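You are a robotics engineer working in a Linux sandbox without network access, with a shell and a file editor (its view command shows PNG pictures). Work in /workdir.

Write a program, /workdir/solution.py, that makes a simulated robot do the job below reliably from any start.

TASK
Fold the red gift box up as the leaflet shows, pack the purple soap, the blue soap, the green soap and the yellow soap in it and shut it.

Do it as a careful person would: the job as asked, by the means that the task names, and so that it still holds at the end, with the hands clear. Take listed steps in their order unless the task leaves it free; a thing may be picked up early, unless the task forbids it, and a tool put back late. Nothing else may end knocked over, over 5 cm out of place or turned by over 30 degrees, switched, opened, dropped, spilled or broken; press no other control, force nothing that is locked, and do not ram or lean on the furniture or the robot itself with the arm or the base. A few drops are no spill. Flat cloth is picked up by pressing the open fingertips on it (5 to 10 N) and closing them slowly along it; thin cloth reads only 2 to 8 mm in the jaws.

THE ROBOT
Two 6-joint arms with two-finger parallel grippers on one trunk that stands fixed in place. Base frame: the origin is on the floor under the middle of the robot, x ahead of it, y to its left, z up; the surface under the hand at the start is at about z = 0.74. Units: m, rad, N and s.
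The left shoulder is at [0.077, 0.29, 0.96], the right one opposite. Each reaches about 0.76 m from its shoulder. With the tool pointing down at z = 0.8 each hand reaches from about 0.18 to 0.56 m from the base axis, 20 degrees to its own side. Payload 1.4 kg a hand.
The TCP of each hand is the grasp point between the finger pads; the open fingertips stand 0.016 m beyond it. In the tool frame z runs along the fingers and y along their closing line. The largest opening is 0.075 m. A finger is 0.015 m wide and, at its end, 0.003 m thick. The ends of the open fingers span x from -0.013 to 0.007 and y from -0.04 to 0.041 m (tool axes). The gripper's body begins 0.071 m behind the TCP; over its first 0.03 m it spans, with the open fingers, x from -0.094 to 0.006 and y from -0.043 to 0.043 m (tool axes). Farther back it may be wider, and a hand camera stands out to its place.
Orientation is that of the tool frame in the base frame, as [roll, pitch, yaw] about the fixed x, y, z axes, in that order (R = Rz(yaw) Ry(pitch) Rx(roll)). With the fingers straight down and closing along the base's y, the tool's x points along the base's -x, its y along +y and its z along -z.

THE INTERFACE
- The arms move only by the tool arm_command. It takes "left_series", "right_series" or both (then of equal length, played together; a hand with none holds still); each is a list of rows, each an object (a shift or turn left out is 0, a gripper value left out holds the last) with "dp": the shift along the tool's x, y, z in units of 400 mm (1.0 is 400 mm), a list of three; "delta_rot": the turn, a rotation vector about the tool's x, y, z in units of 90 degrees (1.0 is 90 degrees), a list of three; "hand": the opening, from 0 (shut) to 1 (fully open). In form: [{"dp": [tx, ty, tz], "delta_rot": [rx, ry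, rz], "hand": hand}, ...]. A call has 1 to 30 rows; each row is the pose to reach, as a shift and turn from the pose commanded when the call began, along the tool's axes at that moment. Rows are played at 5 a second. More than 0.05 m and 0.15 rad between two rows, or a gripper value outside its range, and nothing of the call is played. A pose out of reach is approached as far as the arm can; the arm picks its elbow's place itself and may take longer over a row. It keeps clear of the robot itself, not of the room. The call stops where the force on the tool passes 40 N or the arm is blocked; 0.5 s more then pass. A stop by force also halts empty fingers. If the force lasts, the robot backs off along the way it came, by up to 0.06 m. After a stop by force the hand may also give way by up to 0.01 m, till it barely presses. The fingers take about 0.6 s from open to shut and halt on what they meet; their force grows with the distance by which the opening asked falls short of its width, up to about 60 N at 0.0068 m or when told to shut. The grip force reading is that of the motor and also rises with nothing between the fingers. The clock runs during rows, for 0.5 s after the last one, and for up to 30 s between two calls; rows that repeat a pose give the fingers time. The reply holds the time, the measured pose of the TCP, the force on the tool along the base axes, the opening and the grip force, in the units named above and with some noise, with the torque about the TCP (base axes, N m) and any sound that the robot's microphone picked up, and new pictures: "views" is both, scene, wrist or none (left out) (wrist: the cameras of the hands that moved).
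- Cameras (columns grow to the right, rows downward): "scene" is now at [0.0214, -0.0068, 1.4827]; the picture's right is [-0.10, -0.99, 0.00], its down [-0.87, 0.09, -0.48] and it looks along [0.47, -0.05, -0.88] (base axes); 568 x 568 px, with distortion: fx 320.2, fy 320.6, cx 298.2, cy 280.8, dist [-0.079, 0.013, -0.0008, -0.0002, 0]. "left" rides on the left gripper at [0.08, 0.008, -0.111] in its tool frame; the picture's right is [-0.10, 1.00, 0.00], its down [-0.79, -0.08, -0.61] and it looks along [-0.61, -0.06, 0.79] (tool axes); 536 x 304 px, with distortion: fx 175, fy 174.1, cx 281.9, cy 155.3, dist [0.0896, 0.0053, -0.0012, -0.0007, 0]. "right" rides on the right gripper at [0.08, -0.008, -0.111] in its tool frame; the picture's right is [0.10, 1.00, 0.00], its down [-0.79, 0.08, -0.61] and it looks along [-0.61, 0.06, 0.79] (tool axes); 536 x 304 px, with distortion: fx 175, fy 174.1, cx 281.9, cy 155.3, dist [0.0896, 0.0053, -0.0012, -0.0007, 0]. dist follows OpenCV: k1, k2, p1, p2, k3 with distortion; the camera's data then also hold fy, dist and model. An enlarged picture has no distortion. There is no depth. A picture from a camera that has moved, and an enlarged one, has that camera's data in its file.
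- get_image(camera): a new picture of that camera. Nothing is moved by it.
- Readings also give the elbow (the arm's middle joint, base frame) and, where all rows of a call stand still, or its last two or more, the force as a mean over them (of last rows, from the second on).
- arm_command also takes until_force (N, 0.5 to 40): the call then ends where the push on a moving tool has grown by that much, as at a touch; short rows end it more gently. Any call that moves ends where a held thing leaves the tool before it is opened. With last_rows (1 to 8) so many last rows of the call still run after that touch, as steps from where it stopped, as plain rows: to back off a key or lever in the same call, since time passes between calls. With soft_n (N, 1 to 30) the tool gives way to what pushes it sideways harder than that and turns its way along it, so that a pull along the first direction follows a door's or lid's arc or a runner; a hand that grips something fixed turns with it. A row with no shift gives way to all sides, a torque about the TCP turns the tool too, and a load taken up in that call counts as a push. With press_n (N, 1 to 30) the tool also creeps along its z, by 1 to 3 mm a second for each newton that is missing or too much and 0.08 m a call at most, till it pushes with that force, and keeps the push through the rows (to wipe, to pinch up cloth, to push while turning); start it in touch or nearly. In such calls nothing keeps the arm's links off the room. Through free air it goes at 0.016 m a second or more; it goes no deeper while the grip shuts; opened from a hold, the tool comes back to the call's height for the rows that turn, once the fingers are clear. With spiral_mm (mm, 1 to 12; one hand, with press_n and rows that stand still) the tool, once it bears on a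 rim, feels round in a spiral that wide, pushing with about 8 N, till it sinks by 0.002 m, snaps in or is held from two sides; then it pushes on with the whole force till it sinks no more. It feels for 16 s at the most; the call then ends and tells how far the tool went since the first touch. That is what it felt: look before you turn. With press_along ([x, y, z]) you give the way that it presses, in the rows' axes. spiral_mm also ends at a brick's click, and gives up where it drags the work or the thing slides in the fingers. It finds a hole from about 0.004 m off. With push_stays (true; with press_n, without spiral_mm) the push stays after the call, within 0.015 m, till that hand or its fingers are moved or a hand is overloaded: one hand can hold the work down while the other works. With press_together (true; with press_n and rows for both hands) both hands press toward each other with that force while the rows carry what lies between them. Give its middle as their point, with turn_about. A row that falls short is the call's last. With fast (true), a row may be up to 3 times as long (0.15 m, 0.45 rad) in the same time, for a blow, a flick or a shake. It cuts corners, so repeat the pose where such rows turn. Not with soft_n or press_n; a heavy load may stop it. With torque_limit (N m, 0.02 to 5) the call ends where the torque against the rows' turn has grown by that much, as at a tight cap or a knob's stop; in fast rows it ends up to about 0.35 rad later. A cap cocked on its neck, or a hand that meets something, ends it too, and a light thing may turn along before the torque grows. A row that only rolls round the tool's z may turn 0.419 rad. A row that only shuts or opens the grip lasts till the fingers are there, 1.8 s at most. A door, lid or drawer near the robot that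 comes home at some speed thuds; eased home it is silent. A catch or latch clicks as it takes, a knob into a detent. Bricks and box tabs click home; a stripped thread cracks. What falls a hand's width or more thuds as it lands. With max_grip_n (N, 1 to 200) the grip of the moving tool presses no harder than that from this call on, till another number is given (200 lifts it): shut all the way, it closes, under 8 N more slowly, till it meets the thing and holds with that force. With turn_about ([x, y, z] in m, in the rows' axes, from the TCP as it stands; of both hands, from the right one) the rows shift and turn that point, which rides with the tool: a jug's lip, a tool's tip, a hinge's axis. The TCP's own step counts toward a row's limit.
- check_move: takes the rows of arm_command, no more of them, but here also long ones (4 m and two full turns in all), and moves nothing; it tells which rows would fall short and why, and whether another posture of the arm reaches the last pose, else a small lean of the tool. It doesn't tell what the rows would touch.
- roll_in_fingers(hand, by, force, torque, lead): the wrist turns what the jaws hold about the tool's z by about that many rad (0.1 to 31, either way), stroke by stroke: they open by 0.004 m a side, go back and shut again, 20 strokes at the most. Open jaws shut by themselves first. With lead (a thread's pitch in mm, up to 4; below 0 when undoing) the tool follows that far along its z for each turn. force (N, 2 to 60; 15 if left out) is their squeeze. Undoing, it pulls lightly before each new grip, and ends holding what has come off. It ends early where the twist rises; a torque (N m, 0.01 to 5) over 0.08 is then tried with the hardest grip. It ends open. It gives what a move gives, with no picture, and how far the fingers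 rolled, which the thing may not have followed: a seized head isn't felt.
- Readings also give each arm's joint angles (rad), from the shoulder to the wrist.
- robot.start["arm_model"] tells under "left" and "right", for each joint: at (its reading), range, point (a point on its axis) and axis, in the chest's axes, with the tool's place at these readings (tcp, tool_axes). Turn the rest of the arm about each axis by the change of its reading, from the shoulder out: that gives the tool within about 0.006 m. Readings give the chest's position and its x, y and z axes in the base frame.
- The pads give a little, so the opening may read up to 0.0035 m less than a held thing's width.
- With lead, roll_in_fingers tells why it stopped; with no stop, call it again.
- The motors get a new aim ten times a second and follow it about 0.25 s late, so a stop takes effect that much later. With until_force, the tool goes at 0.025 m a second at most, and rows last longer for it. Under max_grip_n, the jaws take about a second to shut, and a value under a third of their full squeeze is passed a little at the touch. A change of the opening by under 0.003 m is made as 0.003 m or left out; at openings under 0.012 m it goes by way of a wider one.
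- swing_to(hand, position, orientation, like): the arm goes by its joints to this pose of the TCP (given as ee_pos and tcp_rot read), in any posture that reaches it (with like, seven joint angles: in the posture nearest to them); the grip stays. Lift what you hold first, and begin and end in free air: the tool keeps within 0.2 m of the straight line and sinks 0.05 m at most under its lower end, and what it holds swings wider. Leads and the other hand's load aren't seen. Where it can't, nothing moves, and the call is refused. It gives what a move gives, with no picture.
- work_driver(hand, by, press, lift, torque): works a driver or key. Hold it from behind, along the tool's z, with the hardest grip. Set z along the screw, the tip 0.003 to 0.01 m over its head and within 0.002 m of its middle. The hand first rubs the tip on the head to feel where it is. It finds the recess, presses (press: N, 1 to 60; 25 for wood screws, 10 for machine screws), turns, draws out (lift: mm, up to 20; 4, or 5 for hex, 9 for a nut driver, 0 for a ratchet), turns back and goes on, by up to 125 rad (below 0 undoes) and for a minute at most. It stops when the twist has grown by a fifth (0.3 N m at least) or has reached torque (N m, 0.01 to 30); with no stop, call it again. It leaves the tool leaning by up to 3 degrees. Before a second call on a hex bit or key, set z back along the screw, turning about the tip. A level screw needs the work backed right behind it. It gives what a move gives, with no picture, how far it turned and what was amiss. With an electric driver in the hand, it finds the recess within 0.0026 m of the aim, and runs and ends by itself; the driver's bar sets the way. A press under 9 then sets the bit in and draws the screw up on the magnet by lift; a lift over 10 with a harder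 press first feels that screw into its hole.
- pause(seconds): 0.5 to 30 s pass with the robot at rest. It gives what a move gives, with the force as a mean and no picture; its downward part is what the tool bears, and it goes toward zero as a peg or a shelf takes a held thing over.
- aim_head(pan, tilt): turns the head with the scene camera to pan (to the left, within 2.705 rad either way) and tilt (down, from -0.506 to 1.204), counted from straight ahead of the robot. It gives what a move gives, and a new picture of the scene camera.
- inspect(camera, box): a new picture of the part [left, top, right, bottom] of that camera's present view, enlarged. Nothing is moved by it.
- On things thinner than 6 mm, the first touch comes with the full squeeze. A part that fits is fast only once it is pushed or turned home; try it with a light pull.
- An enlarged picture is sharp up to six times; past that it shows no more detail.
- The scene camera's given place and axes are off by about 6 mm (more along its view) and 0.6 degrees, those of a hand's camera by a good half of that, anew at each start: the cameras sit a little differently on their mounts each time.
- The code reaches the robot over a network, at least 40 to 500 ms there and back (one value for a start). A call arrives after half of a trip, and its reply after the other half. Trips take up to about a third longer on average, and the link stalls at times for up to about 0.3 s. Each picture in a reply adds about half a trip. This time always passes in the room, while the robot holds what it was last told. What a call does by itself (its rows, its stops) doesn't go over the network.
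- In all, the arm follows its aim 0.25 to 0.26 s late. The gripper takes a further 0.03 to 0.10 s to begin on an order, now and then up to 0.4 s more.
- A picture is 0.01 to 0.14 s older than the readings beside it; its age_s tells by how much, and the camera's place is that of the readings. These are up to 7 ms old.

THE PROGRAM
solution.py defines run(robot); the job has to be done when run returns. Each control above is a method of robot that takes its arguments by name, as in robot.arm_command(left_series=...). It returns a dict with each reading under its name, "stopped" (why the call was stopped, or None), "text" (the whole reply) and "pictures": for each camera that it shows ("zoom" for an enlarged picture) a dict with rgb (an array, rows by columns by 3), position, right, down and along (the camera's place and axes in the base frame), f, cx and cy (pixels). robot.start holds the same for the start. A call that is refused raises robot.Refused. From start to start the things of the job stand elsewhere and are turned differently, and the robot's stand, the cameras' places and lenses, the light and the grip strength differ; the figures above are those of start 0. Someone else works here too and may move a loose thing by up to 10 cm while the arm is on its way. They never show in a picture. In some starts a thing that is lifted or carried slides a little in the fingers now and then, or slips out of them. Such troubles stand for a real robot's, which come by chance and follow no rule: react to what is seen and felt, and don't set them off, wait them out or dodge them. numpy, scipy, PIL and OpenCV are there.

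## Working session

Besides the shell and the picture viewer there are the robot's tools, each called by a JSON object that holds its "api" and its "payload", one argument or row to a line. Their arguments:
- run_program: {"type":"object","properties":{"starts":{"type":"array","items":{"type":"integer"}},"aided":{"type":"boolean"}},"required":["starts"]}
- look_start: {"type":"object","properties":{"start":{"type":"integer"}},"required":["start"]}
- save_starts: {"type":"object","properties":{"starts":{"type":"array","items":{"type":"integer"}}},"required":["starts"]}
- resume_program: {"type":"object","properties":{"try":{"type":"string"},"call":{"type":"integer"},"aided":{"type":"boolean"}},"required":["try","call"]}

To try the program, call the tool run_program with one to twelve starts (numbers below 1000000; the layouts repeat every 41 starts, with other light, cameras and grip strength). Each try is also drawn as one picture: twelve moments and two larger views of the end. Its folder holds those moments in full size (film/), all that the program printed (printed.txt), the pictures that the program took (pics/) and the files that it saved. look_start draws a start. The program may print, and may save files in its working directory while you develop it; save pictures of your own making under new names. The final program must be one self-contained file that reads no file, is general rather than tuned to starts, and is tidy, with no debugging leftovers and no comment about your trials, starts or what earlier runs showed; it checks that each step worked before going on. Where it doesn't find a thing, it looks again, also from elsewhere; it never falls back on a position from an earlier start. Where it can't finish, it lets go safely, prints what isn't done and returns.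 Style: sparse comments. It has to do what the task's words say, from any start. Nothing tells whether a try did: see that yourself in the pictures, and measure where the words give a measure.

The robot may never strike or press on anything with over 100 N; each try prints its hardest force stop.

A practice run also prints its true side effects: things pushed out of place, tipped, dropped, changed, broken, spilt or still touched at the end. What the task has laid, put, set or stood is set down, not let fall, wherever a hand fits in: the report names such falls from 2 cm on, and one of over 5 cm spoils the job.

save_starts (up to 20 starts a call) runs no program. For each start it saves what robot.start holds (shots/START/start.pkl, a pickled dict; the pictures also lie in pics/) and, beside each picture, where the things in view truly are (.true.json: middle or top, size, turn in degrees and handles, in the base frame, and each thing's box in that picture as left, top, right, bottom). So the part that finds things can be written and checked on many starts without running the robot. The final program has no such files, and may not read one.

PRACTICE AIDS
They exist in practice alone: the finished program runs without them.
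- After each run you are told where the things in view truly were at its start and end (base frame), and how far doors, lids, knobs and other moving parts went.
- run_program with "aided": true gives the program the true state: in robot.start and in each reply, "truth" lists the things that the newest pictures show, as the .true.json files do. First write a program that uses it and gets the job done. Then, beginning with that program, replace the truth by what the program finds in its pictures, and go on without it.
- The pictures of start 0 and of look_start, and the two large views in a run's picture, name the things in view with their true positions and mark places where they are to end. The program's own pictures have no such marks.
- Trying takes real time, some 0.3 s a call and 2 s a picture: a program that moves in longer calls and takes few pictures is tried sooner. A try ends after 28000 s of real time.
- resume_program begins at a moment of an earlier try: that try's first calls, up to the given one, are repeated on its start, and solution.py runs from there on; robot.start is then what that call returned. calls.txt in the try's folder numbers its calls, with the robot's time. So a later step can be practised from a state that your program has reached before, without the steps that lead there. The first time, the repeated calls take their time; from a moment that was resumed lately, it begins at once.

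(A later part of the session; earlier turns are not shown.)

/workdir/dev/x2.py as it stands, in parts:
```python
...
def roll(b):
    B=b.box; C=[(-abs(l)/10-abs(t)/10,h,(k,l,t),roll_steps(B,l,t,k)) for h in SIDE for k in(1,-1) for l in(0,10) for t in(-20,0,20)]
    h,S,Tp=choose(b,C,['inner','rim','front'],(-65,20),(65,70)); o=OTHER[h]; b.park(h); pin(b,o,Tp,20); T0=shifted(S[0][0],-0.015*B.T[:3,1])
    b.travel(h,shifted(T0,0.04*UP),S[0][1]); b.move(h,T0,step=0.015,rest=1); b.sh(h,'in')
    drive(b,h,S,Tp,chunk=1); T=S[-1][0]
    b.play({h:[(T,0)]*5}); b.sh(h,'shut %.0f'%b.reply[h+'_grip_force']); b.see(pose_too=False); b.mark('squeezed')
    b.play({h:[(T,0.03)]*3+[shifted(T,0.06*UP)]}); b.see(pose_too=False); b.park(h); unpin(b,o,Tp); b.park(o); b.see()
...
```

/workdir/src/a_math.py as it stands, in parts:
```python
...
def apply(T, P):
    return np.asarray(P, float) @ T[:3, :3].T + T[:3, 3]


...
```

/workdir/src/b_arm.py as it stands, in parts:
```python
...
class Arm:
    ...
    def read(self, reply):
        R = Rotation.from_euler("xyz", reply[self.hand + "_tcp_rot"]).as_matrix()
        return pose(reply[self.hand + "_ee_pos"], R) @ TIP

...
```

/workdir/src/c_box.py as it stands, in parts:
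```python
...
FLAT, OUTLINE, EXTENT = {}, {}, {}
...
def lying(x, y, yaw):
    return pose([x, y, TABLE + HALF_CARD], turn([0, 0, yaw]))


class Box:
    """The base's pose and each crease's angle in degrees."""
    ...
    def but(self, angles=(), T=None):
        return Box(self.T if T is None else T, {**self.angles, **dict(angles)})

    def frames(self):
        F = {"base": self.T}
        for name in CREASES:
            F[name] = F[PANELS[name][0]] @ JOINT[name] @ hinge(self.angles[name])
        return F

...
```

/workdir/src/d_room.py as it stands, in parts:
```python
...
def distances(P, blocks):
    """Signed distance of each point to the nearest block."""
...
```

```bash
cd /workdir && cat > /tmp/last.py <<'E'
import ast,sys
src=open('dev/x2.py').read(); L=src.split('\n'); D={}
for n in ast.parse(src).body:
    if isinstance(n,ast.FunctionDef): D[n.name]=(n.lineno,n.end_lineno)
print(list(D))
for k in sys.argv[1:]:
    a,b=D[k]; print('\n'.join(L[a-1:b]))
E
python /tmp/last.py score choose drive upright chain_steps lever side ear back_ear front roll_steps roll lidflap
```

```text
['fingers', 'touch', 'score', 'choose', 'drive', 'flap_steps', 'sweep', 'ear', 'upright', 'roll_steps', 'roll', 'lift_steps', 'lift', 'chain_steps', 'chain', 'show', 'lever', 'side', 'ear_steps', 'ear2', 'front', 'why', 'tab', 'back_ear', 'lidflap', 'solo_steps', 'solo', 'pack', 'lid_steps', 'shut', 'pinch_lift', 'soaps_now', 'see_back', 'wing_steps', 'over_steps', 'lid_fork', 'pass1', 'pass2', 'pass3']
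def score(b,h,S,without,every=3):
    S=S[::every]+S[-1:]
    m=99
    for T,w,X,p,f in S:
        m=min(m,b.merit(h,T[None],w,box=X,other=None,touching=True,without=without)[0],b.arm[h].solve(push(b,h,T,p,f))[1]*80 if b.arm[h].solve(T)[1]>0 else -9)
        if m<0: break
    return m
def choose(b,cands,without,lo=(-65,-60),hi=(65,60),show=3):
    best=sorted(((min(score(b,h,S,without),15)+bonus,h,tag,S) for bonus,h,tag,S in cands),key=lambda x:-x[0]); out=[]
    for m,h,tag,S in best[:25]:
        Tp,mp=find_pin(b,OTHER[h],[(s[0],s[1]) for s in S],[s[2] for s in S[::4]],lo,hi,N=2500); out.append((min(m,mp),m,mp,h,tag,S,Tp))
        if min(m,mp)>10: break
    out.sort(key=lambda x:-x[0]); print([(round(o[1],1),round(o[2],1),o[3],o[4]) for o in out[:show]])
    if out[0][0]<0:
        for s in out[0][5][::2]: print(why(b,out[0][3],s[0],s[1],s[2],without))
        raise Failed("no plan")
    return out[0][3],out[0][5],out[0][6]
def drive(b,h,S,Tp,P=20,chunk=3,watch=True,**k):
    o=OTHER[h]; rows=[((push(b,h,T,p,f),w),b.loaded(o,Tp,-P*UP-f*[1,1,0]*max(0,1-6/(1e-6+np.hypot(*f[:2]))))) for T,w,X,p,f in S]
    for i in range(0,len(rows),chunk):
        b.play({h:[r[0] for r in rows[i:i+chunk]],o:[r[1] for r in rows[i:i+chunk]]},**k); j=min(i+chunk,len(rows))-1
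        if watch: b.sh(h,j); b.see(pose_too=False)
def upright(B,name,lean,tilt,k):
    ax=B.frames()[name][:3,1]; o=np.cross(ax,UP); f=lean*DEG
    R=frame(-(UP*np.cos(f)+o*np.sin(f)),k*ax); return R@turn([0,tilt*DEG,0])
def chain_steps(B,names,key,l0,l1,tilt,k,along,L,N,M):
    name=names[-1]; S=[]; key=[key[0]]*3+key; a0=sum(key[0]); top=sum(key[-1])
    for n,an in enumerate(key):
        a=sum(an); X=B.but(zip(names,an)); F=X.frames()[name]; lean=np.interp(a,[60,max(top,100)],[l0,l1]); R=upright(B,names[0],lean,tilt,k); w=np.interp(a,[30,80],[50,30])*MM
        c=R[:,1]*np.sign(R[:,1]@np.cross(F[:3,1],UP)); edge=apply(F,[L*MM,along*MM,-1.5*MM]); d=np.interp(a-a0,[25,60],[L*np.sin(a0*DEG),11])*MM
        on=F[:3,0]@c>0; tip=edge+d*(R[:,2] if on else -F[:3,0]); p=edge if on else tip
        T=pose(tip-c*w/2+UP*0.007*abs(np.sin(tilt*DEG)),R); r=np.linalg.norm(np.cross(p-F[:3,3],F[:3,1]))
        f=(M(a) if callable(M) else M)/r*min(1,(a-a0)/14)*F[:3,2]-np.interp(a-a0,[20,60],[N,1])*F[:3,0]
        if a>125: f=(M(a) if callable(M) else M)/r*(F[:3,2]+np.interp(a,[125,145],[0,0.4])*-F[:3,0])
        if n<4: f=-UP*[5,5,5,2][n]-F[:3,0]*[0,0.5,1.1,1.1][n]*N
        if n==0: T=shifted(T,0.005*F[:3,0])
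        S.append((T,w,X,p,f))
    return S
def lever(b,names,key,L,lo,hi,chunk=3,N=12,M=0.27,leans=((15,0),(8,0),(8,-15)),alongs=(0,),nback=4,P=22,first=None):
    B=b.box; name=names[-1]
    C=[(l0/5,h,(k,l0,l1,0,al),chain_steps(B,names,key(B),l0,l1,0,k,al,L,N,M)) for h in SIDE for k in(1,-1) for l0,l1 in leans for al in alongs]
    tags={id(c[3]):c[2] for c in C}
    h,S,Tp=choose(b,C,names,lo,hi); o=OTHER[h]; b.park(h); pin(b,o,Tp,P); k,l0,l1,t,al=tags[id(S)]; b.travel(h,shifted(S[0][0],0.035*UP),S[0][1])
    for i in range(4):
        S=chain_steps(b.box,names,key(b.box),l0,l1,0,k,al,L,N,M); T0=S[0][0]; a0=sum(b.box.angles[n] for n in names)
        b.play({h:[shifted(T0,0.012*UP+0.003*B.frames()[name][:3,0]),shifted(T0,0.004*UP)]+[push(b,h,shifted(T0,-0.002*UP),S[0][3],S[0][4])]*2}); b.sh(h,'in')
        dz=(b.where(h)-T0)[2,3]; S=[(shifted(s[0],dz*UP),)+s[1:] for s in S]
        if a0>4.5 or not first: break
        drive(b,h,S[1:first],Tp,P=P,chunk=30); back=[S[first-2][0],S[first-3][0],shifted(T0,0.012*UP+0.006*B.frames()[name][:3,0])]
        b.play({h:back,o:[b.loaded(o,Tp,-P*UP)]*3}); b.see(pose_too=False)
    drive(b,h,S[1:10],Tp,P=P,chunk=9); drive(b,h,S[10:],Tp,P=P,chunk=chunk)
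    back=[(s[0],s[1]) for s in S[::-1]][:nback]
    b.play({h:back,o:[b.loaded(o,Tp,-20*UP)]*len(back)}); b.move(h,shifted(b.aim(h),0.05*UP)); b.see(pose_too=False)
    b.park(h); unpin(b,o,Tp); b.park(o); b.see()
def side(b,name):
    def key(B):
        a0=B.angles[name]; return [(a,) for a in [a0+a for a in(0,2,5,9,14,20,27,35)]+[a for a in(45,58,72,86,100,114,127,138,147,155,161) if a>a0+40]]
    lever(b,[name],key,48.2,(-70,-22),(70,22),N=13,M=lambda a:np.interp(a,[130,145,160],[0.3,0.55,0.75]),nback=7,leans=((15,0),(8,0),(3,-10)),first=10)
def ear(b,name,goal=150,M=0.07,r=44,watch=True):
    B=b.box; a0=B.angles[name]; side='side'+name[-1]; s0=B.angles[side]; C=[]; states=[]; A=np.linspace(a0,goal,15)
    up=np.sign(B.frames()[name][:3,1]@UP)
    for a in A:
        m=M*min(1,(a-a0)/20); X=B.but({name:a,side:s0}); states.append((X,X.frames()[name],m))
    for lo,hi,lean,L in[(lo,hi,lean,L) for lo in(-33,-20,0,20) for hi in(60,80,100,130) for lean in(4,8) for L in[(0,0),(1,0),(-1,0),(0,1),(0,-1)]]:
        S=[]; high=[]
        for (X,F,m),a in zip(states,A):
            n=B.but({name:np.clip(a,lo,hi)}).frames()[name][:3,2]; z=-UP+np.tan(lean*DEG)*F[:3,2]+0.2*B.T[:3,:2]@L
            T,p=touch(F,name,pose(apply(F,[r*MM,up*-10*MM,0]),frame(z,n)),0); S.append((T,0,X,p,m/(r*MM)*F[:3,2])); high.append((p[2]-TABLE)/MM)
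        high=np.array(high)
        if high[(A>-10)&(A<50)].max()<30: C+=[(-high[-2:].mean()/5,h,(lo,hi,lean,L),S) for h in SIDE]
    print(len(C)); h,S,Tp=choose(b,C,[name]); o=OTHER[h]; b.park(h); pin(b,o,Tp,12); T0=shifted(S[0][0],-0.008*states[0][1][:3,2])
    b.travel(h,shifted(T0,0.05*UP),0); b.move(h,T0,step=0.015,rest=1); b.sh(h,'in')
    drive(b,h,S,Tp,P=12,chunk=15 if not watch else 4)
    b.play({h:[S[-2][0],S[-3][0],S[-4][0],shifted(S[-5][0],0.015*UP),shifted(S[-6][0],0.05*UP)]}); b.see(pose_too=False)
    b.park(h); unpin(b,o,Tp); b.park(o); b.see()
def back_ear(b,name,goal=150,M=0.07,r=44):
    B=b.box; a0=B.angles[name]; C=[]; states=[]; A=np.linspace(a0,goal,15); up=np.sign(B.frames()[name][:3,1]@UP)
    for a in A: X=B.but({name:a}); states.append((X,X.frames()[name],M*min(1,(a-a0)/20)))
    for R in leaning(b.rng,80,35):
        S=[]
        for X,F,m in states:
            T,p=touch(F,name,pose(apply(F,[r*MM,up*6*MM,0]),R),0); S.append((T,0,X,p,m/(r*MM)*F[:3,2]))
        C+=[(10*(-R[2,2]-1),h,np.round(R[:,2],1).tolist(),S) for h in SIDE]
    h,S,Tp=choose(b,C,[name]); o=OTHER[h]; b.park(h); pin(b,o,Tp,12); T0=shifted(S[0][0],-0.008*states[0][1][:3,2])
    b.travel(h,shifted(T0,0.04*UP),0); b.move(h,T0,step=0.015,rest=1)
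    drive(b,h,S,Tp,P=12,chunk=15)
    b.play({h:[S[-2][0],S[-3][0],S[-4][0],shifted(S[-5][0],0.015*UP),shifted(S[-6][0],0.05*UP)]}); b.park(h); unpin(b,o,Tp); b.park(o); b.see()
def front(b):
    def key(B):
        K=np.array([(0,0,0),(1,1,1),(2,2,2),(4,4,4),(8,8,7),(12,13,10),(18,20,12),(27,26,12),(40,32,11),(55,36,10),(70,38,10),(82,38,10)],float); K0=np.array([B.angles[n] for n in('front','rim','inner')])
        return [tuple(k) for k in K+K0*np.linspace(1,0,len(K))[:,None]]
    lever(b,['front','rim','inner'],key,44.6,(-25,20),(25,70),N=8,M=0.14,nback=4,first=9)
def roll_steps(B,lean,tilt,k,along=0,r=34):
    S=[]; a0=B.angles['front']; r0=B.angles['rim']; i0=B.angles['inner']
    key=[(a0,r0,i0,60),((a0+88)/2,r0+4,i0+2,60),(89,r0+8,7,60),(90,50,12,60),(90,72,14,60),(90,88,16,54),(90,90,32,45),(90,90,48,35),(90,90,62,26),(90,90,76,17),(90,90,90,9)]
    for n,(a,c,d,w) in enumerate(key):
        X=B.but({'front':a,'rim':c,'inner':d}); F=X.frames()['inner']; R=upright(B,'front',lean*np.interp(c+d,[90,160],[1,0]),tilt,k)
        sg=np.sign(R[:,1]@B.T[:3,1]); T=pose(apply(F,[r*MM,along*MM,0])-sg*R[:,1]*w*MM/2,R); T,p=touch(F,'inner',T,w*MM,sg)
        f=np.interp(n,[0,2,3,5],[0,2,4,6])*F[:3,2]*(n<8)-UP*3*(n>=8)
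        S.append((T,w*MM,X,p,f))
    return S
def roll(b):
    B=b.box; C=[(-abs(l)/10-abs(t)/10,h,(k,l,t),roll_steps(B,l,t,k)) for h in SIDE for k in(1,-1) for l in(0,10) for t in(-20,0,20)]
    h,S,Tp=choose(b,C,['inner','rim','front'],(-65,20),(65,70)); o=OTHER[h]; b.park(h); pin(b,o,Tp,20); T0=shifted(S[0][0],-0.015*B.T[:3,1])
    b.travel(h,shifted(T0,0.04*UP),S[0][1]); b.move(h,T0,step=0.015,rest=1); b.sh(h,'in')
    drive(b,h,S,Tp,chunk=1); T=S[-1][0]
    b.play({h:[(T,0)]*5}); b.sh(h,'shut %.0f'%b.reply[h+'_grip_force']); b.see(pose_too=False); b.mark('squeezed')
    b.play({h:[(T,0.03)]*3+[shifted(T,0.06*UP)]}); b.see(pose_too=False); b.park(h); unpin(b,o,Tp); b.park(o); b.see()
def lidflap(b,name,goal=172):
    def key(B):
        a0=B.angles[name]; return [(a,) for a in [a0+a for a in(0,2,5,9,14,20,27,35)]+[a for a in(45,58,72,86,100,114,127,140,152,163,172) if a0+40<a<=goal]]
    s=np.sign(FLAT[name][1,1]); lo,hi=((-60 if s>0 else -40,208),(40 if s>0 else 60,252)) if name!='flap' else((-22,140),(22,220)); al=0 if name=='flap' else 14*s
    lever(b,[name],key,38.8 if name=='flap' else 40,lo,hi,N=8 if b.box.angles[name]>12 else 14,M=lambda a:np.interp(a,[130,150,170],[0.27,0.45,0.65]),nback=7,leans=((15,0),(8,0),(3,-10)),first=10,alongs=(al,),chunk=4,P=18)
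```

```bash
cd /workdir && cat src/a_math.py src/b_arm.py src/c_box.py
```

```text
import re

import cv2
import numpy as np
from scipy.ndimage import map_coordinates
from scipy.optimize import least_squares
from scipy.spatial.transform import Rotation

MM, DEG = 0.001, np.pi / 180
EX, EY, UP = np.eye(3)
TABLE = 0.74


class Failed(Exception):
    pass


def unit(v):
    v = np.asarray(v, float)
    return v / np.linalg.norm(v, axis=-1, keepdims=True)


def dot(a, b):
    return (a * b).sum(-1)


def turn(w):
    return Rotation.from_rotvec(w).as_matrix()


def rotvec(R):
    return Rotation.from_matrix(R[..., :3, :3]).as_rotvec()


def pose(p=(0, 0, 0), R=np.eye(3)):
    p, R = np.asarray(p, float), np.asarray(R, float)
    T = np.zeros(np.broadcast_shapes(p.shape[:-1], R.shape[:-2]) + (4, 4))
    T[..., :3, :3], T[..., :3, 3], T[..., 3, 3] = R, p, 1
    return T


def inv(T):
    R = np.swapaxes(T[..., :3, :3], -1, -2)
    return pose(-(R @ T[..., :3, 3:])[..., 0], R)


def apply(T, P):
    return np.asarray(P, float) @ T[:3, :3].T + T[:3, 3]


def shifted(T, d):
    return pose(T[..., :3, 3] + d, T[..., :3, :3])


def backed(T, d):
    return shifted(T, -d * T[..., :3, 2])


def frame(z, x):
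    z = unit(z)
    x = unit(x - z * dot(np.asarray(x, float), z)[..., None])
    return np.stack([x, np.cross(z, x), z + 0 * x], -1)


def gap(A, B):
    """Shift and turn (world axes) that lead from A to B."""
    return np.r_[B[:3, 3] - A[:3, 3], rotvec(B[:3, :3] @ A[:3, :3].T)]


def nudged(T, d):
    return pose(T[:3, 3] + d[:3], turn(d[3:]) @ T[:3, :3])


def between(A, B, step=0.04, swing=0.13):
    d = gap(A, B)
    n = max(1, int(np.ceil(max(np.linalg.norm(d[:3]) / step, np.linalg.norm(d[3:]) / swing))))
    return [nudged(A, d * i / n) for i in range(1, n + 1)]


def wrap(a, period=2 * np.pi):
    return (a + period / 2) % period - period / 2


# A hand's pose is that of the point between its fingertips.
SIDE = {"left": 1.0, "right": -1.0}
OTHER = {"left": "right", "right": "left"}
TIP = pose([-0.003, 0, 0.016])
WRIST = np.array([-0.0408, 0, -0.1824])
LOW = np.array([-2.583, -1.536, 0.035, -1.536, 0.035, -2.059])
HIGH = np.array([3.019, 2.059, 3.054, 1.536, 3.107, 2.059])
UPPER, FORE, NECK, KINK, JAWS = 0.264, 0.2522, 0.074, 0.2402, 0.075

# Spheres (x, y, z, radius) that fill a finger and the rest of the hand.
FINGER = MM * np.array([
    [5, 1.5, -2, 2], [-5, 1.5, -2, 2], [5, 3, -15, 3], [-6, 3, -15, 3], [-18, 3, -15, 3], [3, 6, -30, 6],
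    [-14, 5, -30, 5], [-31, 5, -30, 5], [0, 11, -48, 9], [-25, 10, -48, 9], [-48, 8, -48, 8],
    [-2, 16, -66, 11], [-30, 16, -66, 11], [-58, 14, -66, 11], [-80, 12, -75, 11]])
PALM = MM * np.array([[x, y, -100, 18] for x in (-6, -41, -76) for y in (-28, 0, 28)]
                     + [[-41, 0, -135, 36], [83, 0, -127, 17], [55, 0, -135, 8], [28, 0, -140, 8]])
LINK_RADII = MM * np.array([40, 36, 30, 36, 46, 38, 38, 40, 42, 48, 44, 44, 44, 60])
N_FINGERS = 2 * len(FINGER)
N_HAND = N_FINGERS + len(PALM)
RADII = np.r_[FINGER[:, 3], FINGER[:, 3], PALM[:, 3], LINK_RADII]


def links(hand, q):
    """The hand's pose and the places of shoulder, elbow, fourth joint and wrist."""
    s = SIDE[hand]
    q = np.asarray(q, float)
    a, b, c, d, e, f = (q[..., i, None] for i in range(6))
    out = np.cos(a) * EX - s * np.sin(a) * EY
    across = np.cross(UP, out)

    def bent(angle):
        return out * np.sin(angle) + UP * np.cos(angle)

    shoulder = [0.06, 0.3 * s, 0.96] + 0.02 * out
    elbow = shoulder + UPPER * bent(b)
    fourth = elbow + FORE * bent(b + c - KINK)
    u = bent(b + c + d)
    wrist = fourth + NECK * u
    z = u * np.sin(e) - s * across * np.cos(e)
    x = np.cross(across, u)
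    x = x * np.cos(f) - s * np.cross(z, x) * np.sin(f)
    R = np.stack([x, np.cross(z, x), z], -1)
    return pose(wrist - R @ WRIST, R), shoulder, elbow, fourth, wrist


def joints(hand, T):
    """Joint angles for a pose, and how far (rad) they stay from their limits."""
    s = SIDE[hand]
    R = T[..., :3, :3]
    d = T[..., :3, 3] + R @ WRIST - [0.06, 0.3 * s, 0.96]
    out = unit(d * [1, 1, 0])
    across, x, z = np.cross(UP, out), R[..., 0], R[..., 2]
    pitch = np.arctan2(dot(z, out), z[..., 2]) % (2 * np.pi)
    u = out * np.sin(pitch)[..., None] + UP * np.cos(pitch)[..., None]
    x0 = np.cross(across, u)
    e = d - NECK * u - 0.02 * out
    reach = np.linalg.norm(e, axis=-1)
    bend = np.arccos(np.clip((reach ** 2 - UPPER ** 2 - FORE ** 2) / (2 * UPPER * FORE), -1, 1))
    second = np.arctan2(dot(e, out), e[..., 2]) - np.arctan2(FORE * np.sin(bend), UPPER + FORE * np.cos(bend))
    q = np.stack([-s * np.arctan2(out[..., 1], out[..., 0]), second, bend + KINK, pitch - second - bend - KINK,
                  np.pi / 2 + s * np.arcsin(np.clip(dot(z, across), -1, 1)),
                  -s * np.arctan2(dot(np.cross(x0, x), z), dot(x0, x))], -1)
    room = np.minimum(q - LOW, HIGH - q - [0, 0, 0, 0, 0.2, 0]).min(-1)
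    return q, np.minimum(np.minimum(room, q[..., 4] - 0.25), (UPPER + FORE - 0.007 - reach) * 8)


def spheres(hand, q, opening):
    T, shoulder, elbow, fourth, wrist = links(hand, q)
    finger = FINGER[:, :3] + [0, opening / 2, 0]
    P = np.r_[finger, finger * [1, -1, 1], PALM[:, :3]] @ np.swapaxes(T[..., :3, :3], -1, -2) + T[..., None, :3, 3]
    motor = unit(np.cross(wrist - fourth, np.cross(UP, shoulder - [0.06, 0.3 * SIDE[hand], 0])))
    arm = [wrist + 0.078 * motor, wrist + 0.04 * motor, wrist, (wrist + fourth) / 2]
    arm += [fourth + (elbow - fourth) * t for t in (0, 0.2, 0.4, 0.6, 0.8)]
    arm += [elbow + (shoulder - elbow) * t for t in (0, 0.25, 0.5, 0.75, 1)]
    return np.concatenate([P, np.stack(arm, -2)], -2)


class Arm:
    """Where an arm truly is for its readings; learnt from what its camera sees."""
    SPREAD = np.r_[0.02, 0.02, 0.02, 0.05, 0.04, 0.04, [0.003] * 3, [0.007] * 3, 0.008, 0.008, 0.003]

    def __init__(self, hand, start):
        self.hand = hand
        self.errors = np.zeros(len(self.SPREAD))
        self.mount = inv(self.read(start)) @ camera_pose(start["pictures"][hand])
        self.views = []

    def read(self, reply):
        R = Rotation.from_euler("xyz", reply[self.hand + "_tcp_rot"]).as_matrix()
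        return pose(reply[self.hand + "_ee_pos"], R) @ TIP

    def slack(self, q, errors):
        pitch = q[..., 1:4].sum(-1, keepdims=True)
        return errors[:6] + np.sin(pitch) * [0, 0, 0.003, 0.012, 0, 0]

    def true(self, T, errors=None):
        errors = self.errors if errors is None else errors
        q = joints(self.hand, T)[0]
        off = T[..., :3, 3] - links(self.hand, q)[0][..., :3, 3]
        return shifted(links(self.hand, q + self.slack(q, errors))[0], errors[12:15] + off)

    def solve(self, T):
        q, room = joints(self.hand, shifted(T, -self.errors[12:15]))
        asked = q - self.slack(q, self.errors)
        return q, np.minimum(room, np.minimum(asked - LOW, HIGH - asked).min(-1))

    def order(self, T):
        q = self.solve(T)[0]
        return links(self.hand, q - self.slack(q, self.errors))[0]

    def at(self, q):
        return shifted(links(self.hand, q)[0], self.errors[12:15])

    def camera(self, T, errors=None):
        errors = self.errors if errors is None else errors
        return self.true(T, errors) @ nudged(self.mount, errors[6:12])

    def learn(self, reading, seen):
        self.views.append((reading, seen))
        readings, seen = (np.array(v) for v in zip(*self.views))
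        tip = inv(self.mount)

        def misfit(errors):
            A, B = self.camera(readings, errors) @ tip, seen @ tip
            turned = rotvec(A[:, :3, :3] @ np.swapaxes(B[:, :3, :3], 1, 2))
            return np.r_[(A - B)[:, :3, 3].ravel() / 0.0013, turned.ravel() / 0.005, errors / self.SPREAD]

        self.errors = least_squares(misfit, self.errors, loss="soft_l1", f_scale=2, x_scale=self.SPREAD).x


# The blank in mm: x to its right side, y to the lid. Each panel has a parent, the middle of its crease,
# the way from there to its free edge, and an outline.
def mirrored(half):
    return half + [(-x, y) for x, y in half[::-1]]


PANELS = {
    "base": (None, (0, 0), (1, 0), mirrored([(91.5, -86.5), (91.5, 86.5)])),
    "front": ("base", (0, -86.5), (0, -1), mirrored([(91.5, -86.5), (91.5, -134.6)])),
    "rim": ("front", (0, -134.6), (0, -1), mirrored([(88.5, -134.6), (88.5, -141.4)])),
    "inner": ("rim", (0, -141.4), (0, -1),
              mirrored([(88.5, -141.4), (85.5, -186), (68, -186), (66, -189), (34, -189), (32, -186)])),
    "back": ("base", (0, 86.5), (0, 1), mirrored([(91.5, 86.5), (91.5, 134.5)])),
    "lid": ("back", (0, 134.5), (0, 1), mirrored([(87, 134.5), (87, 297.7)])),
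    "flap": ("lid", (0, 297.7), (0, 1), mirrored([(82, 297.7), (71, 336.5)]))}
for _mark, _s in (("+", 1), ("-", -1)):
    for _name, _parent, _crease, _way, _outline in (
            ("side", "base", (91.5, 0), (1, 0), [(91.5, -83.2), (139.7, -83.2), (139.7, 83.2), (91.5, 83.2)]),
            ("front ear", "side" + _mark, (116, -83.2), (0, -1),
             [(94.5, -83.2), (94.5, -141.7), (129, -141.7), (138, -123), (138, -83.2)]),
            ("back ear", "side" + _mark, (116, 83.2), (0, 1),
             [(94.5, 83.2), (94.5, 137.3), (128, 137.3), (138, 119), (138, 83.2)]),
            ("wing", "lid", (87, 216), (1, 0),
             [(87, 141), (96, 146), (106, 153), (116, 166), (127, 184), (127, 276), (87, 290)])):
        PANELS[_name + _mark] = (_parent, (_s * _crease[0], _crease[1]), (_s * _way[0], _way[1]),
                                 [(_s * x, y) for x, y in _outline])
HALF_CARD = 1.5 * MM
FLAT, OUTLINE, EXTENT = {}, {}, {}
for _name, (_parent, _crease, _way, _outline) in PANELS.items():
    FLAT[_name] = pose(MM * np.r_[_crease, 0], frame(UP, np.r_[_way, 0.0]))
    _P = apply(inv(FLAT[_name]), MM * np.c_[_outline, np.zeros(len(_outline))])
    OUTLINE[_name] = _P if np.cross(_P, np.roll(_P, -1, 0))[:, 2].sum() > 0 else _P[::-1]
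    EXTENT[_name] = pose((_P.max(0) + _P.min(0)) / 2), (_P.max(0) - _P.min(0)) / 2 + HALF_CARD * UP
CREASES = [name for name in PANELS if name != "base"]
JOINT = {name: inv(FLAT[PANELS[name][0]]) @ FLAT[name] for name in CREASES}


def hinge(degrees):
    c, s = np.cos(degrees * DEG), np.sin(degrees * DEG)
    return np.array([[c, 0, -s, 0], [0, 1, 0, 0], [s, 0, c, 0], [0, 0, 0, 1]])


def lying(x, y, yaw):
    return pose([x, y, TABLE + HALF_CARD], turn([0, 0, yaw]))


class Box:
    """The base's pose and each crease's angle in degrees."""

    def __init__(self, T, angles=None):
        self.T = T
        self.angles = dict(angles or dict.fromkeys(CREASES, 0.0))

    def but(self, angles=(), T=None):
        return Box(self.T if T is None else T, {**self.angles, **dict(angles)})

    def frames(self):
        F = {"base": self.T}
        for name in CREASES:
            F[name] = F[PANELS[name][0]] @ JOINT[name] @ hinge(self.angles[name])
        return F

    def point(self, x, y, z):
        return apply(self.T, MM * np.array([x, y, z - 1.5]))

    def way(self, x, y, z):
        return self.T[:3, :3] @ unit([x, y, z])

    def blocks(self, without=()):
        return [(F @ EXTENT[name][0], EXTENT[name][1]) for name, F in self.frames().items() if name not in without]

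    def corners(self):
        return np.concatenate([apply(F, OUTLINE[name]) for name, F in self.frames().items()])

    @property
    def yaw(self):
        return np.arctan2(self.T[1, 0], self.T[0, 0])
```

```bash
cd /workdir && cat src/d_room.py src/g_rig.py
```

```text
SOAP = MM * np.array([68, 44, 21])
ROBOT_BLOCKS = [(pose([0.054, 0, 0.815]), np.array([0.114, 0.41, 0.042])),
                (pose([0, 0, 0.8]), np.array([0.045, 0.045, 0.75]))]
ROBOT_BLOCKS += [(pose([0.06, y, 0.9]), np.array([0.05, 0.05, 0.06])) for y in (-0.3, 0.3)]


def distances(P, blocks):
    """Signed distance of each point to the nearest block."""
    near = np.full(P.shape[:-1], 1.0)
    for T, half in blocks:
        d = np.abs((P - T[:3, 3]) @ T[:3, :3]) - half
        near = np.minimum(near, np.linalg.norm(np.maximum(d, 0), axis=-1) + np.minimum(d.max(-1), 0))
    return near


def apart(P, radii, Q, others):
    d = dot(P, P)[..., None] + dot(Q, Q)[..., None, :] - 2 * P @ np.swapaxes(Q, -1, -2)
    return (np.sqrt(np.maximum(d, 0)) - radii[:, None] - others).min((-1, -2))


class Room:
    """What the arms have to keep clear of. The edge's x axis points onto the table."""

    def __init__(self):
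        self.edge = None
        self.leaflet = []
        self.soaps = {}

    def depth(self, P):
        return apply(inv(self.edge), P)[..., 0]

    def table(self):
        if self.edge is None:
            return pose([0, 0, TABLE - 0.1]), np.array([2, 2, 0.1])
        return self.edge @ pose([1, 0, -0.05]), np.array([1, 2, 0.05])

    def clearance(self, hand, q, opening, box=None, other=None, without=(), touching=False):
        """Room to spare in each posture. With touching, the fingertips may meet box, soaps and table."""
        P = spheres(hand, q, opening)
        things = [self.table()] + (box.blocks(without) if box else [])
        things += [(T, SOAP / 2) for name, T in self.soaps.items() if name not in without]
        spare = distances(P, things) - RADII
        spare[..., N_FINGERS:] -= 0.006
        if touching:
            ends = np.flatnonzero(np.tile(FINGER[:, 2] > -0.02, 2))
            spare[..., ends] = 1
        spare = np.minimum(spare, distances(P, self.leaflet) - RADII - 0.015).min(-1)
        spare = np.minimum(spare, (distances(P[..., :-4, :], ROBOT_BLOCKS) - RADII[:-4] - 0.006).min(-1))
        spare = np.minimum(spare, apart(P[..., :N_HAND, :], RADII[:N_HAND], P[..., -7:, :], RADII[-7:]) - 0.005)
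        if other is not None:
            spare = np.minimum(spare, apart(P, RADII, other, RADII) - 0.008)
        return spare


def find_way(start, goal, spare, margin, rng):
    """A list of postures from start to goal between which nothing is in the way, or None."""
    margin = min(margin, spare(np.array([start, goal])).min() - 0.001)

    def free(a, b):
        steps = int(np.abs((b - a) * [1, 1, 0.7, 0.6, 0.5, 0.3]).max() / 0.02) + 2
        return (spare(np.linspace(a, b, steps)) > margin).all()

    low = np.maximum(np.minimum(start, goal) - 0.7, LOW + 0.1)
    high = np.minimum(np.maximum(start, goal) + 0.7, HIGH - 0.1)
    low[2], low[4], high[4] = max(low[2], 0.6), max(low[4], 0.35), min(high[4], 2.8)
    if free(start, goal):
        return [start, goal]
    trees = [[[start]], [[goal]]]
    for attempt in range(500):
        mine, theirs = trees[attempt % 2], trees[1 - attempt % 2]
        aim = rng.uniform(low, high)
        way = min(mine, key=lambda w: np.linalg.norm(w[-1] - aim))
        aim = way[-1] + (aim - way[-1]) * min(1, rng.uniform(0.2, 0.8) / np.linalg.norm(aim - way[-1]))
        if not free(way[-1], aim):
            continue
        mine.append(way + [aim])
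        back = min(theirs, key=lambda w: np.linalg.norm(w[-1] - aim))
        if free(aim, back[-1]):
            way = (way + [aim] + back[::-1])[::-1 if attempt % 2 else 1]
            short = way[:1]
            while len(way) > 1:
                way = way[next(i for i in range(len(way) - 1, 0, -1) if i == 1 or free(way[0], way[i])):]
                short.append(way[0])
            return short
    return None


STIFFNESS = np.array([280, 320, 260, 13.5, 13, 10.0])


def jacobian(hand, q):
    T = links(hand, q + np.r_[np.zeros((1, 6)), 1e-5 * np.eye(6)])[0]
    return np.array([gap(T[0], t) for t in T[1:]]).T / 1e-5


class Rig:
    """Moves the hands to true poses and keeps them clear of the room."""

    def __init__(self, robot):
        self.robot, self.reply = robot, robot.start
        self.arm = {hand: Arm(hand, robot.start) for hand in SIDE}
        self.asked = {hand: self.arm[hand].read(robot.start) for hand in SIDE}
        self.opening = {hand: robot.start[hand + "_opening"] for hand in SIDE}
        self.room, self.box = Room(), None
        self.rng = np.random.default_rng(0)

    def call(self, name, **arguments):
        reply = getattr(self.robot, name)(**arguments)
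        if "left_ee_pos" in reply:
            self.reply = reply
        return reply

    def where(self, hand):
        return self.arm[hand].true(self.arm[hand].read(self.reply))

    def aim(self, hand):
        return self.arm[hand].true(self.asked[hand])

    def posture(self, hand):
        return self.arm[hand].solve(self.where(hand))[0]

    def width(self, hand):
        return self.reply[hand + "_opening"]

    def body(self, hand):
        return spheres(hand, self.posture(hand), self.width(hand))

    def balls(self):
        return np.concatenate([np.c_[self.body(hand), RADII] for hand in SIDE])

    def loaded(self, hand, T, force, torque=(0, 0, 0)):
        """The pose to ask for so that the soft arm, standing at T, exerts this force and torque."""
        q = self.arm[hand].solve(T)[0]
        return self.arm[hand].at(q + jacobian(hand, q).T @ np.r_[force, torque] / STIFFNESS)

    def rows(self, hand, steps):
        start, out = self.asked[hand] @ inv(TIP), []
        for T, opening in steps:
            step = inv(start) @ T @ inv(TIP)
            out.append({"dp": (step[:3, 3] / 0.4).tolist(), "delta_rot": (rotvec(step) / (np.pi / 2)).tolist(),
                        "hand": float(np.clip(opening / JAWS, 0, 1))})
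        return out

    def play(self, paths, **options):
        """Plays lists of poses, or of (pose, opening), for one hand or both. Tells whether all went through."""
        steps = {hand: [(self.asked[hand], self.opening[hand])] for hand in paths}
        for row in zip(*paths.values()):
            goals = {hand: item if isinstance(item, tuple) else (item, steps[hand][-1][1])
                     for hand, item in zip(paths, row)}
            ways = {hand: gap(steps[hand][-1][0], self.arm[hand].order(T)) for hand, (T, _) in goals.items()}
            n = int(max(max(np.linalg.norm(d[:3]) / 0.046, np.linalg.norm(d[3:]) / 0.145) for d in ways.values())) + 1
            for hand, d in ways.items():
                steps[hand] += [(nudged(steps[hand][-1][0], d * (i + 1) / n), goals[hand][1]) for i in range(n)]
        first, tries = 1, 0
        while first < max(map(len, steps.values())):
            part = {hand: steps[hand][first:first + 30] for hand in paths}
            leads = {hand: between(self.asked[hand], part[hand][0][0], 0.047, 0.147) for hand in paths}
            extra = max(map(len, leads.values())) - 1
            for hand in paths:
                lead = [leads[hand][min(i, len(leads[hand]) - 1)] for i in range(extra)]
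                part[hand] = ([(T, part[hand][0][1]) for T in lead] + part[hand])[:30]
            reply = self.call("arm_command", **{h + "_series": self.rows(h, part[h]) for h in paths}, **options)
            cut = reply["stopped"] or "out of reach" in reply["text"] or "now the measured" in reply["text"]
            for hand in paths:
                self.asked[hand], self.opening[hand] = part[hand][-1]
                if cut:
                    self.asked[hand] = self.arm[hand].read(reply)
            slip = re.search(r"row (\d+) [^\n]*held thing left", reply["text"])
            if slip and tries < 4:
                first, tries = first + max(0, int(slip[1]) - 1 - extra), tries + 1
            elif cut:
                return False
            else:
                first += 30 - extra
        return True

    def move(self, hand, T, opening=None, step=0.04, rest=0, **options):
        opening = self.opening[hand] if opening is None else opening
        path = between(self.aim(hand), T, step, min(step * 5, 0.14)) + [T] * rest
        return self.play({hand: [(T, opening) for T in path]}, **options)

    def merit(self, hand, poses, opening, box=None, other="there", without=(), touching=False):
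        """Millimetres of room to spare for each pose; near a joint's limit it counts as less."""
        q, room = self.arm[hand].solve(poses)
        merit = room * 80
        able = merit > 0
        other = self.body(OTHER[hand]) if isinstance(other, str) else other
        spare = self.room.clearance(hand, q[able], opening, box or self.box, other, without, touching)
        merit[able] = np.minimum(merit[able], spare / MM)
        return merit

    def travel(self, hand, T, opening=None, **options):
        opening = self.opening[hand] if opening is None else opening
        arm, other = self.arm[hand], self.body(OTHER[hand])
        widest = max(opening, self.width(hand))
        start, goal = arm.solve(self.aim(hand))[0], arm.solve(T)[0]
        for margin in (0.02, 0.008, 0.0):
            way = find_way(start, goal, lambda q: self.room.clearance(hand, q, widest, self.box, other), margin, self.rng)
            if way:
                break
        else:
            raise Failed(f"there is no clear way for the {hand} hand")
        path = []
        for a, b in zip(way, way[1:]):
            poses = arm.at(np.linspace(a, b, 80))
            last = poses[0]
            for this, following in zip(poses, poses[1:]):
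                d = gap(last, following)
                if np.linalg.norm(d[:3]) > 0.045 or np.linalg.norm(d[3:]) > 0.14:
                    path.append(this)
                    last = this
            path.append(poses[-1])
        return self.play({hand: [(T, opening) for T in path]}, **options)

    def look(self, camera):
        picture = self.call("get_image", camera=camera)["pictures"][camera]
        return picture
```

```bash
cd /workdir && cat mk.sh dev/ck.py dev/dry.py
cat > /tmp/t.py <<'E'
import glob
src=''.join(open(f).read()+'\n' for f in sorted(glob.glob('/workdir/src/*.py')))
exec(src)
B=Box(lying(0,0,0)).but({'side+':89,'side-':89,'back ear+':80,'back ear-':80,'wing+':97,'wing-':97,'flap':97})
o=OUTLINE['wing+']; P=np.concatenate([np.linspace(a,b,10) for a,b in zip(o,np.roll(o,-1,0))])
print('lid ',list(range(30,95,5)))
for b in range(0,95,10):
    row=[]
    for l in range(30,95,5):
        X=B.but({'back':b,'lid':l,'back ear+':80 if b<80 else b}); F=X.frames(); W=apply(F['wing+'],P)
        row.append(int(round(1000*distances(W,[(F['back ear+']@EXTENT['back ear+'][0],EXTENT['back ear+'][1])]).min())))
    print(b,row)
E
python /tmp/t.py; grep -n "" runs/058_start26/calls.txt | sed -n '30,36p' | cut -c1-150
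```

```text
#!/bin/bash
# mk.sh NAME [state.pkl]
cd /workdir; { cat src/[a-w]_*.py; if [ -n "$2" ]; then echo "STATE='$(base64 -w0 $2)'"; else echo "STATE=None"; fi; cat dev/x0.py; cat dev/x1.py dev/x2.py; cat dev/$1.py; echo 'run=guarded(run)'; } > solution.py; python -m py_compile solution.py
import pickle,sys,glob
run=glob.glob('/workdir/runs/%s*'%sys.argv[1])[0]; n=int(sys.argv[2]); L=pickle.load(open(run+'/log.pkl','rb'))
e=[r for r in L if r['n']<=n and 'state' in r][-1]; d=pickle.loads(e['state']); d['n']=n
pickle.dump(d,open('/workdir/ck.pkl','wb')); print(run,n,'from',e['n'])
# dry run: plan only, with a perfect fake robot
import sys,re
src=open('/workdir/solution.py').read(); G={'__name__':'x'}; exec(compile(src,'solution.py','exec'),G); globals().update(G)
class Fake:
    class Refused(Exception): pass
    def __init__(s):
        d=pickle.loads(base64.b64decode(STATE)); s.T={h:d['asked'][h]@inv(TIP) for h in SIDE}; s.o=dict(d['opening']); s.start=s.reply()
    def reply(s):
        r=dict(stopped=None,text='clock',truth=[],pictures={c:dict(position=[0,0,0],right=[1,0,0],down=[0,1,0],along=[0,0,1]) for c in('scene','left','right')})
        for h in SIDE: r.update({h+'_ee_pos':s.T[h][:3,3],h+'_tcp_rot':Rotation.from_matrix(s.T[h][:3,:3]).as_euler('xyz'),h+'_opening':s.o[h],h+'_force':np.zeros(3),h+'_grip_force':0,h+'_wrist_torque':np.zeros(3)})
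        return r
    def arm_command(s,**k):
        for h in SIDE:
            if h+'_series' in k:
                r=k[h+'_series'][-1]; s.T[h]=s.T[h]@pose(np.array(r['dp'])*0.4,turn(np.array(r['delta_rot'])*np.pi/2)); s.o[h]=r['hand']*JAWS
        return s.reply()
    def __getattr__(s,n): return lambda **k:s.reply()
import os; os.makedirs('/tmp/dry',exist_ok=True); os.chdir('/tmp/dry'); run(Fake())
lid  [30, 35, 40, 45, 50, 55, 60, 65, 70, 75, 80, 85, 90]
0 [53, 52, 50, 48, 45, 42, 38, 34, 29, 24, 19, 14, 9]
10 [49, 47, 44, 41, 38, 34, 30, 26, 22, 17, 12, 7, 2]
20 [42, 40, 37, 34, 30, 26, 23, 19, 15, 10, 6, 1, -1]
30 [34, 32, 29, 26, 23, 19, 16, 12, 8, 4, 0, -1, -1]
40 [27, 24, 22, 19, 16, 13, 10, 6, 3, 0, -1, -1, -1]
50 [20, 17, 15, 13, 10, 7, 5, 2, 0, -1, -1, -1, -1]
60 [14, 12, 10, 8, 6, 4, 1, -1, -1, -1, -1, -1, -1]
70 [10, 9, 7, 6, 4, 3, 1, 0, -1, -1, -1, -1, -1]
80 [8, 7, 6, 5, 4, 3, 2, 1, 0, -1, -1, -1, -1]
90 [7, 7, 6, 6, 5, 5, 4, 4, 4, 3, 3, 3, 2]
30:30 62.5 s get_image
31:31 65.3 s arm_command
32:32 65.8 s get_image
33:33 68.6 s arm_command
34:34 69.0 s get_image
35:35 75.7 s arm_command
36:36 78.7 s arm_command
```

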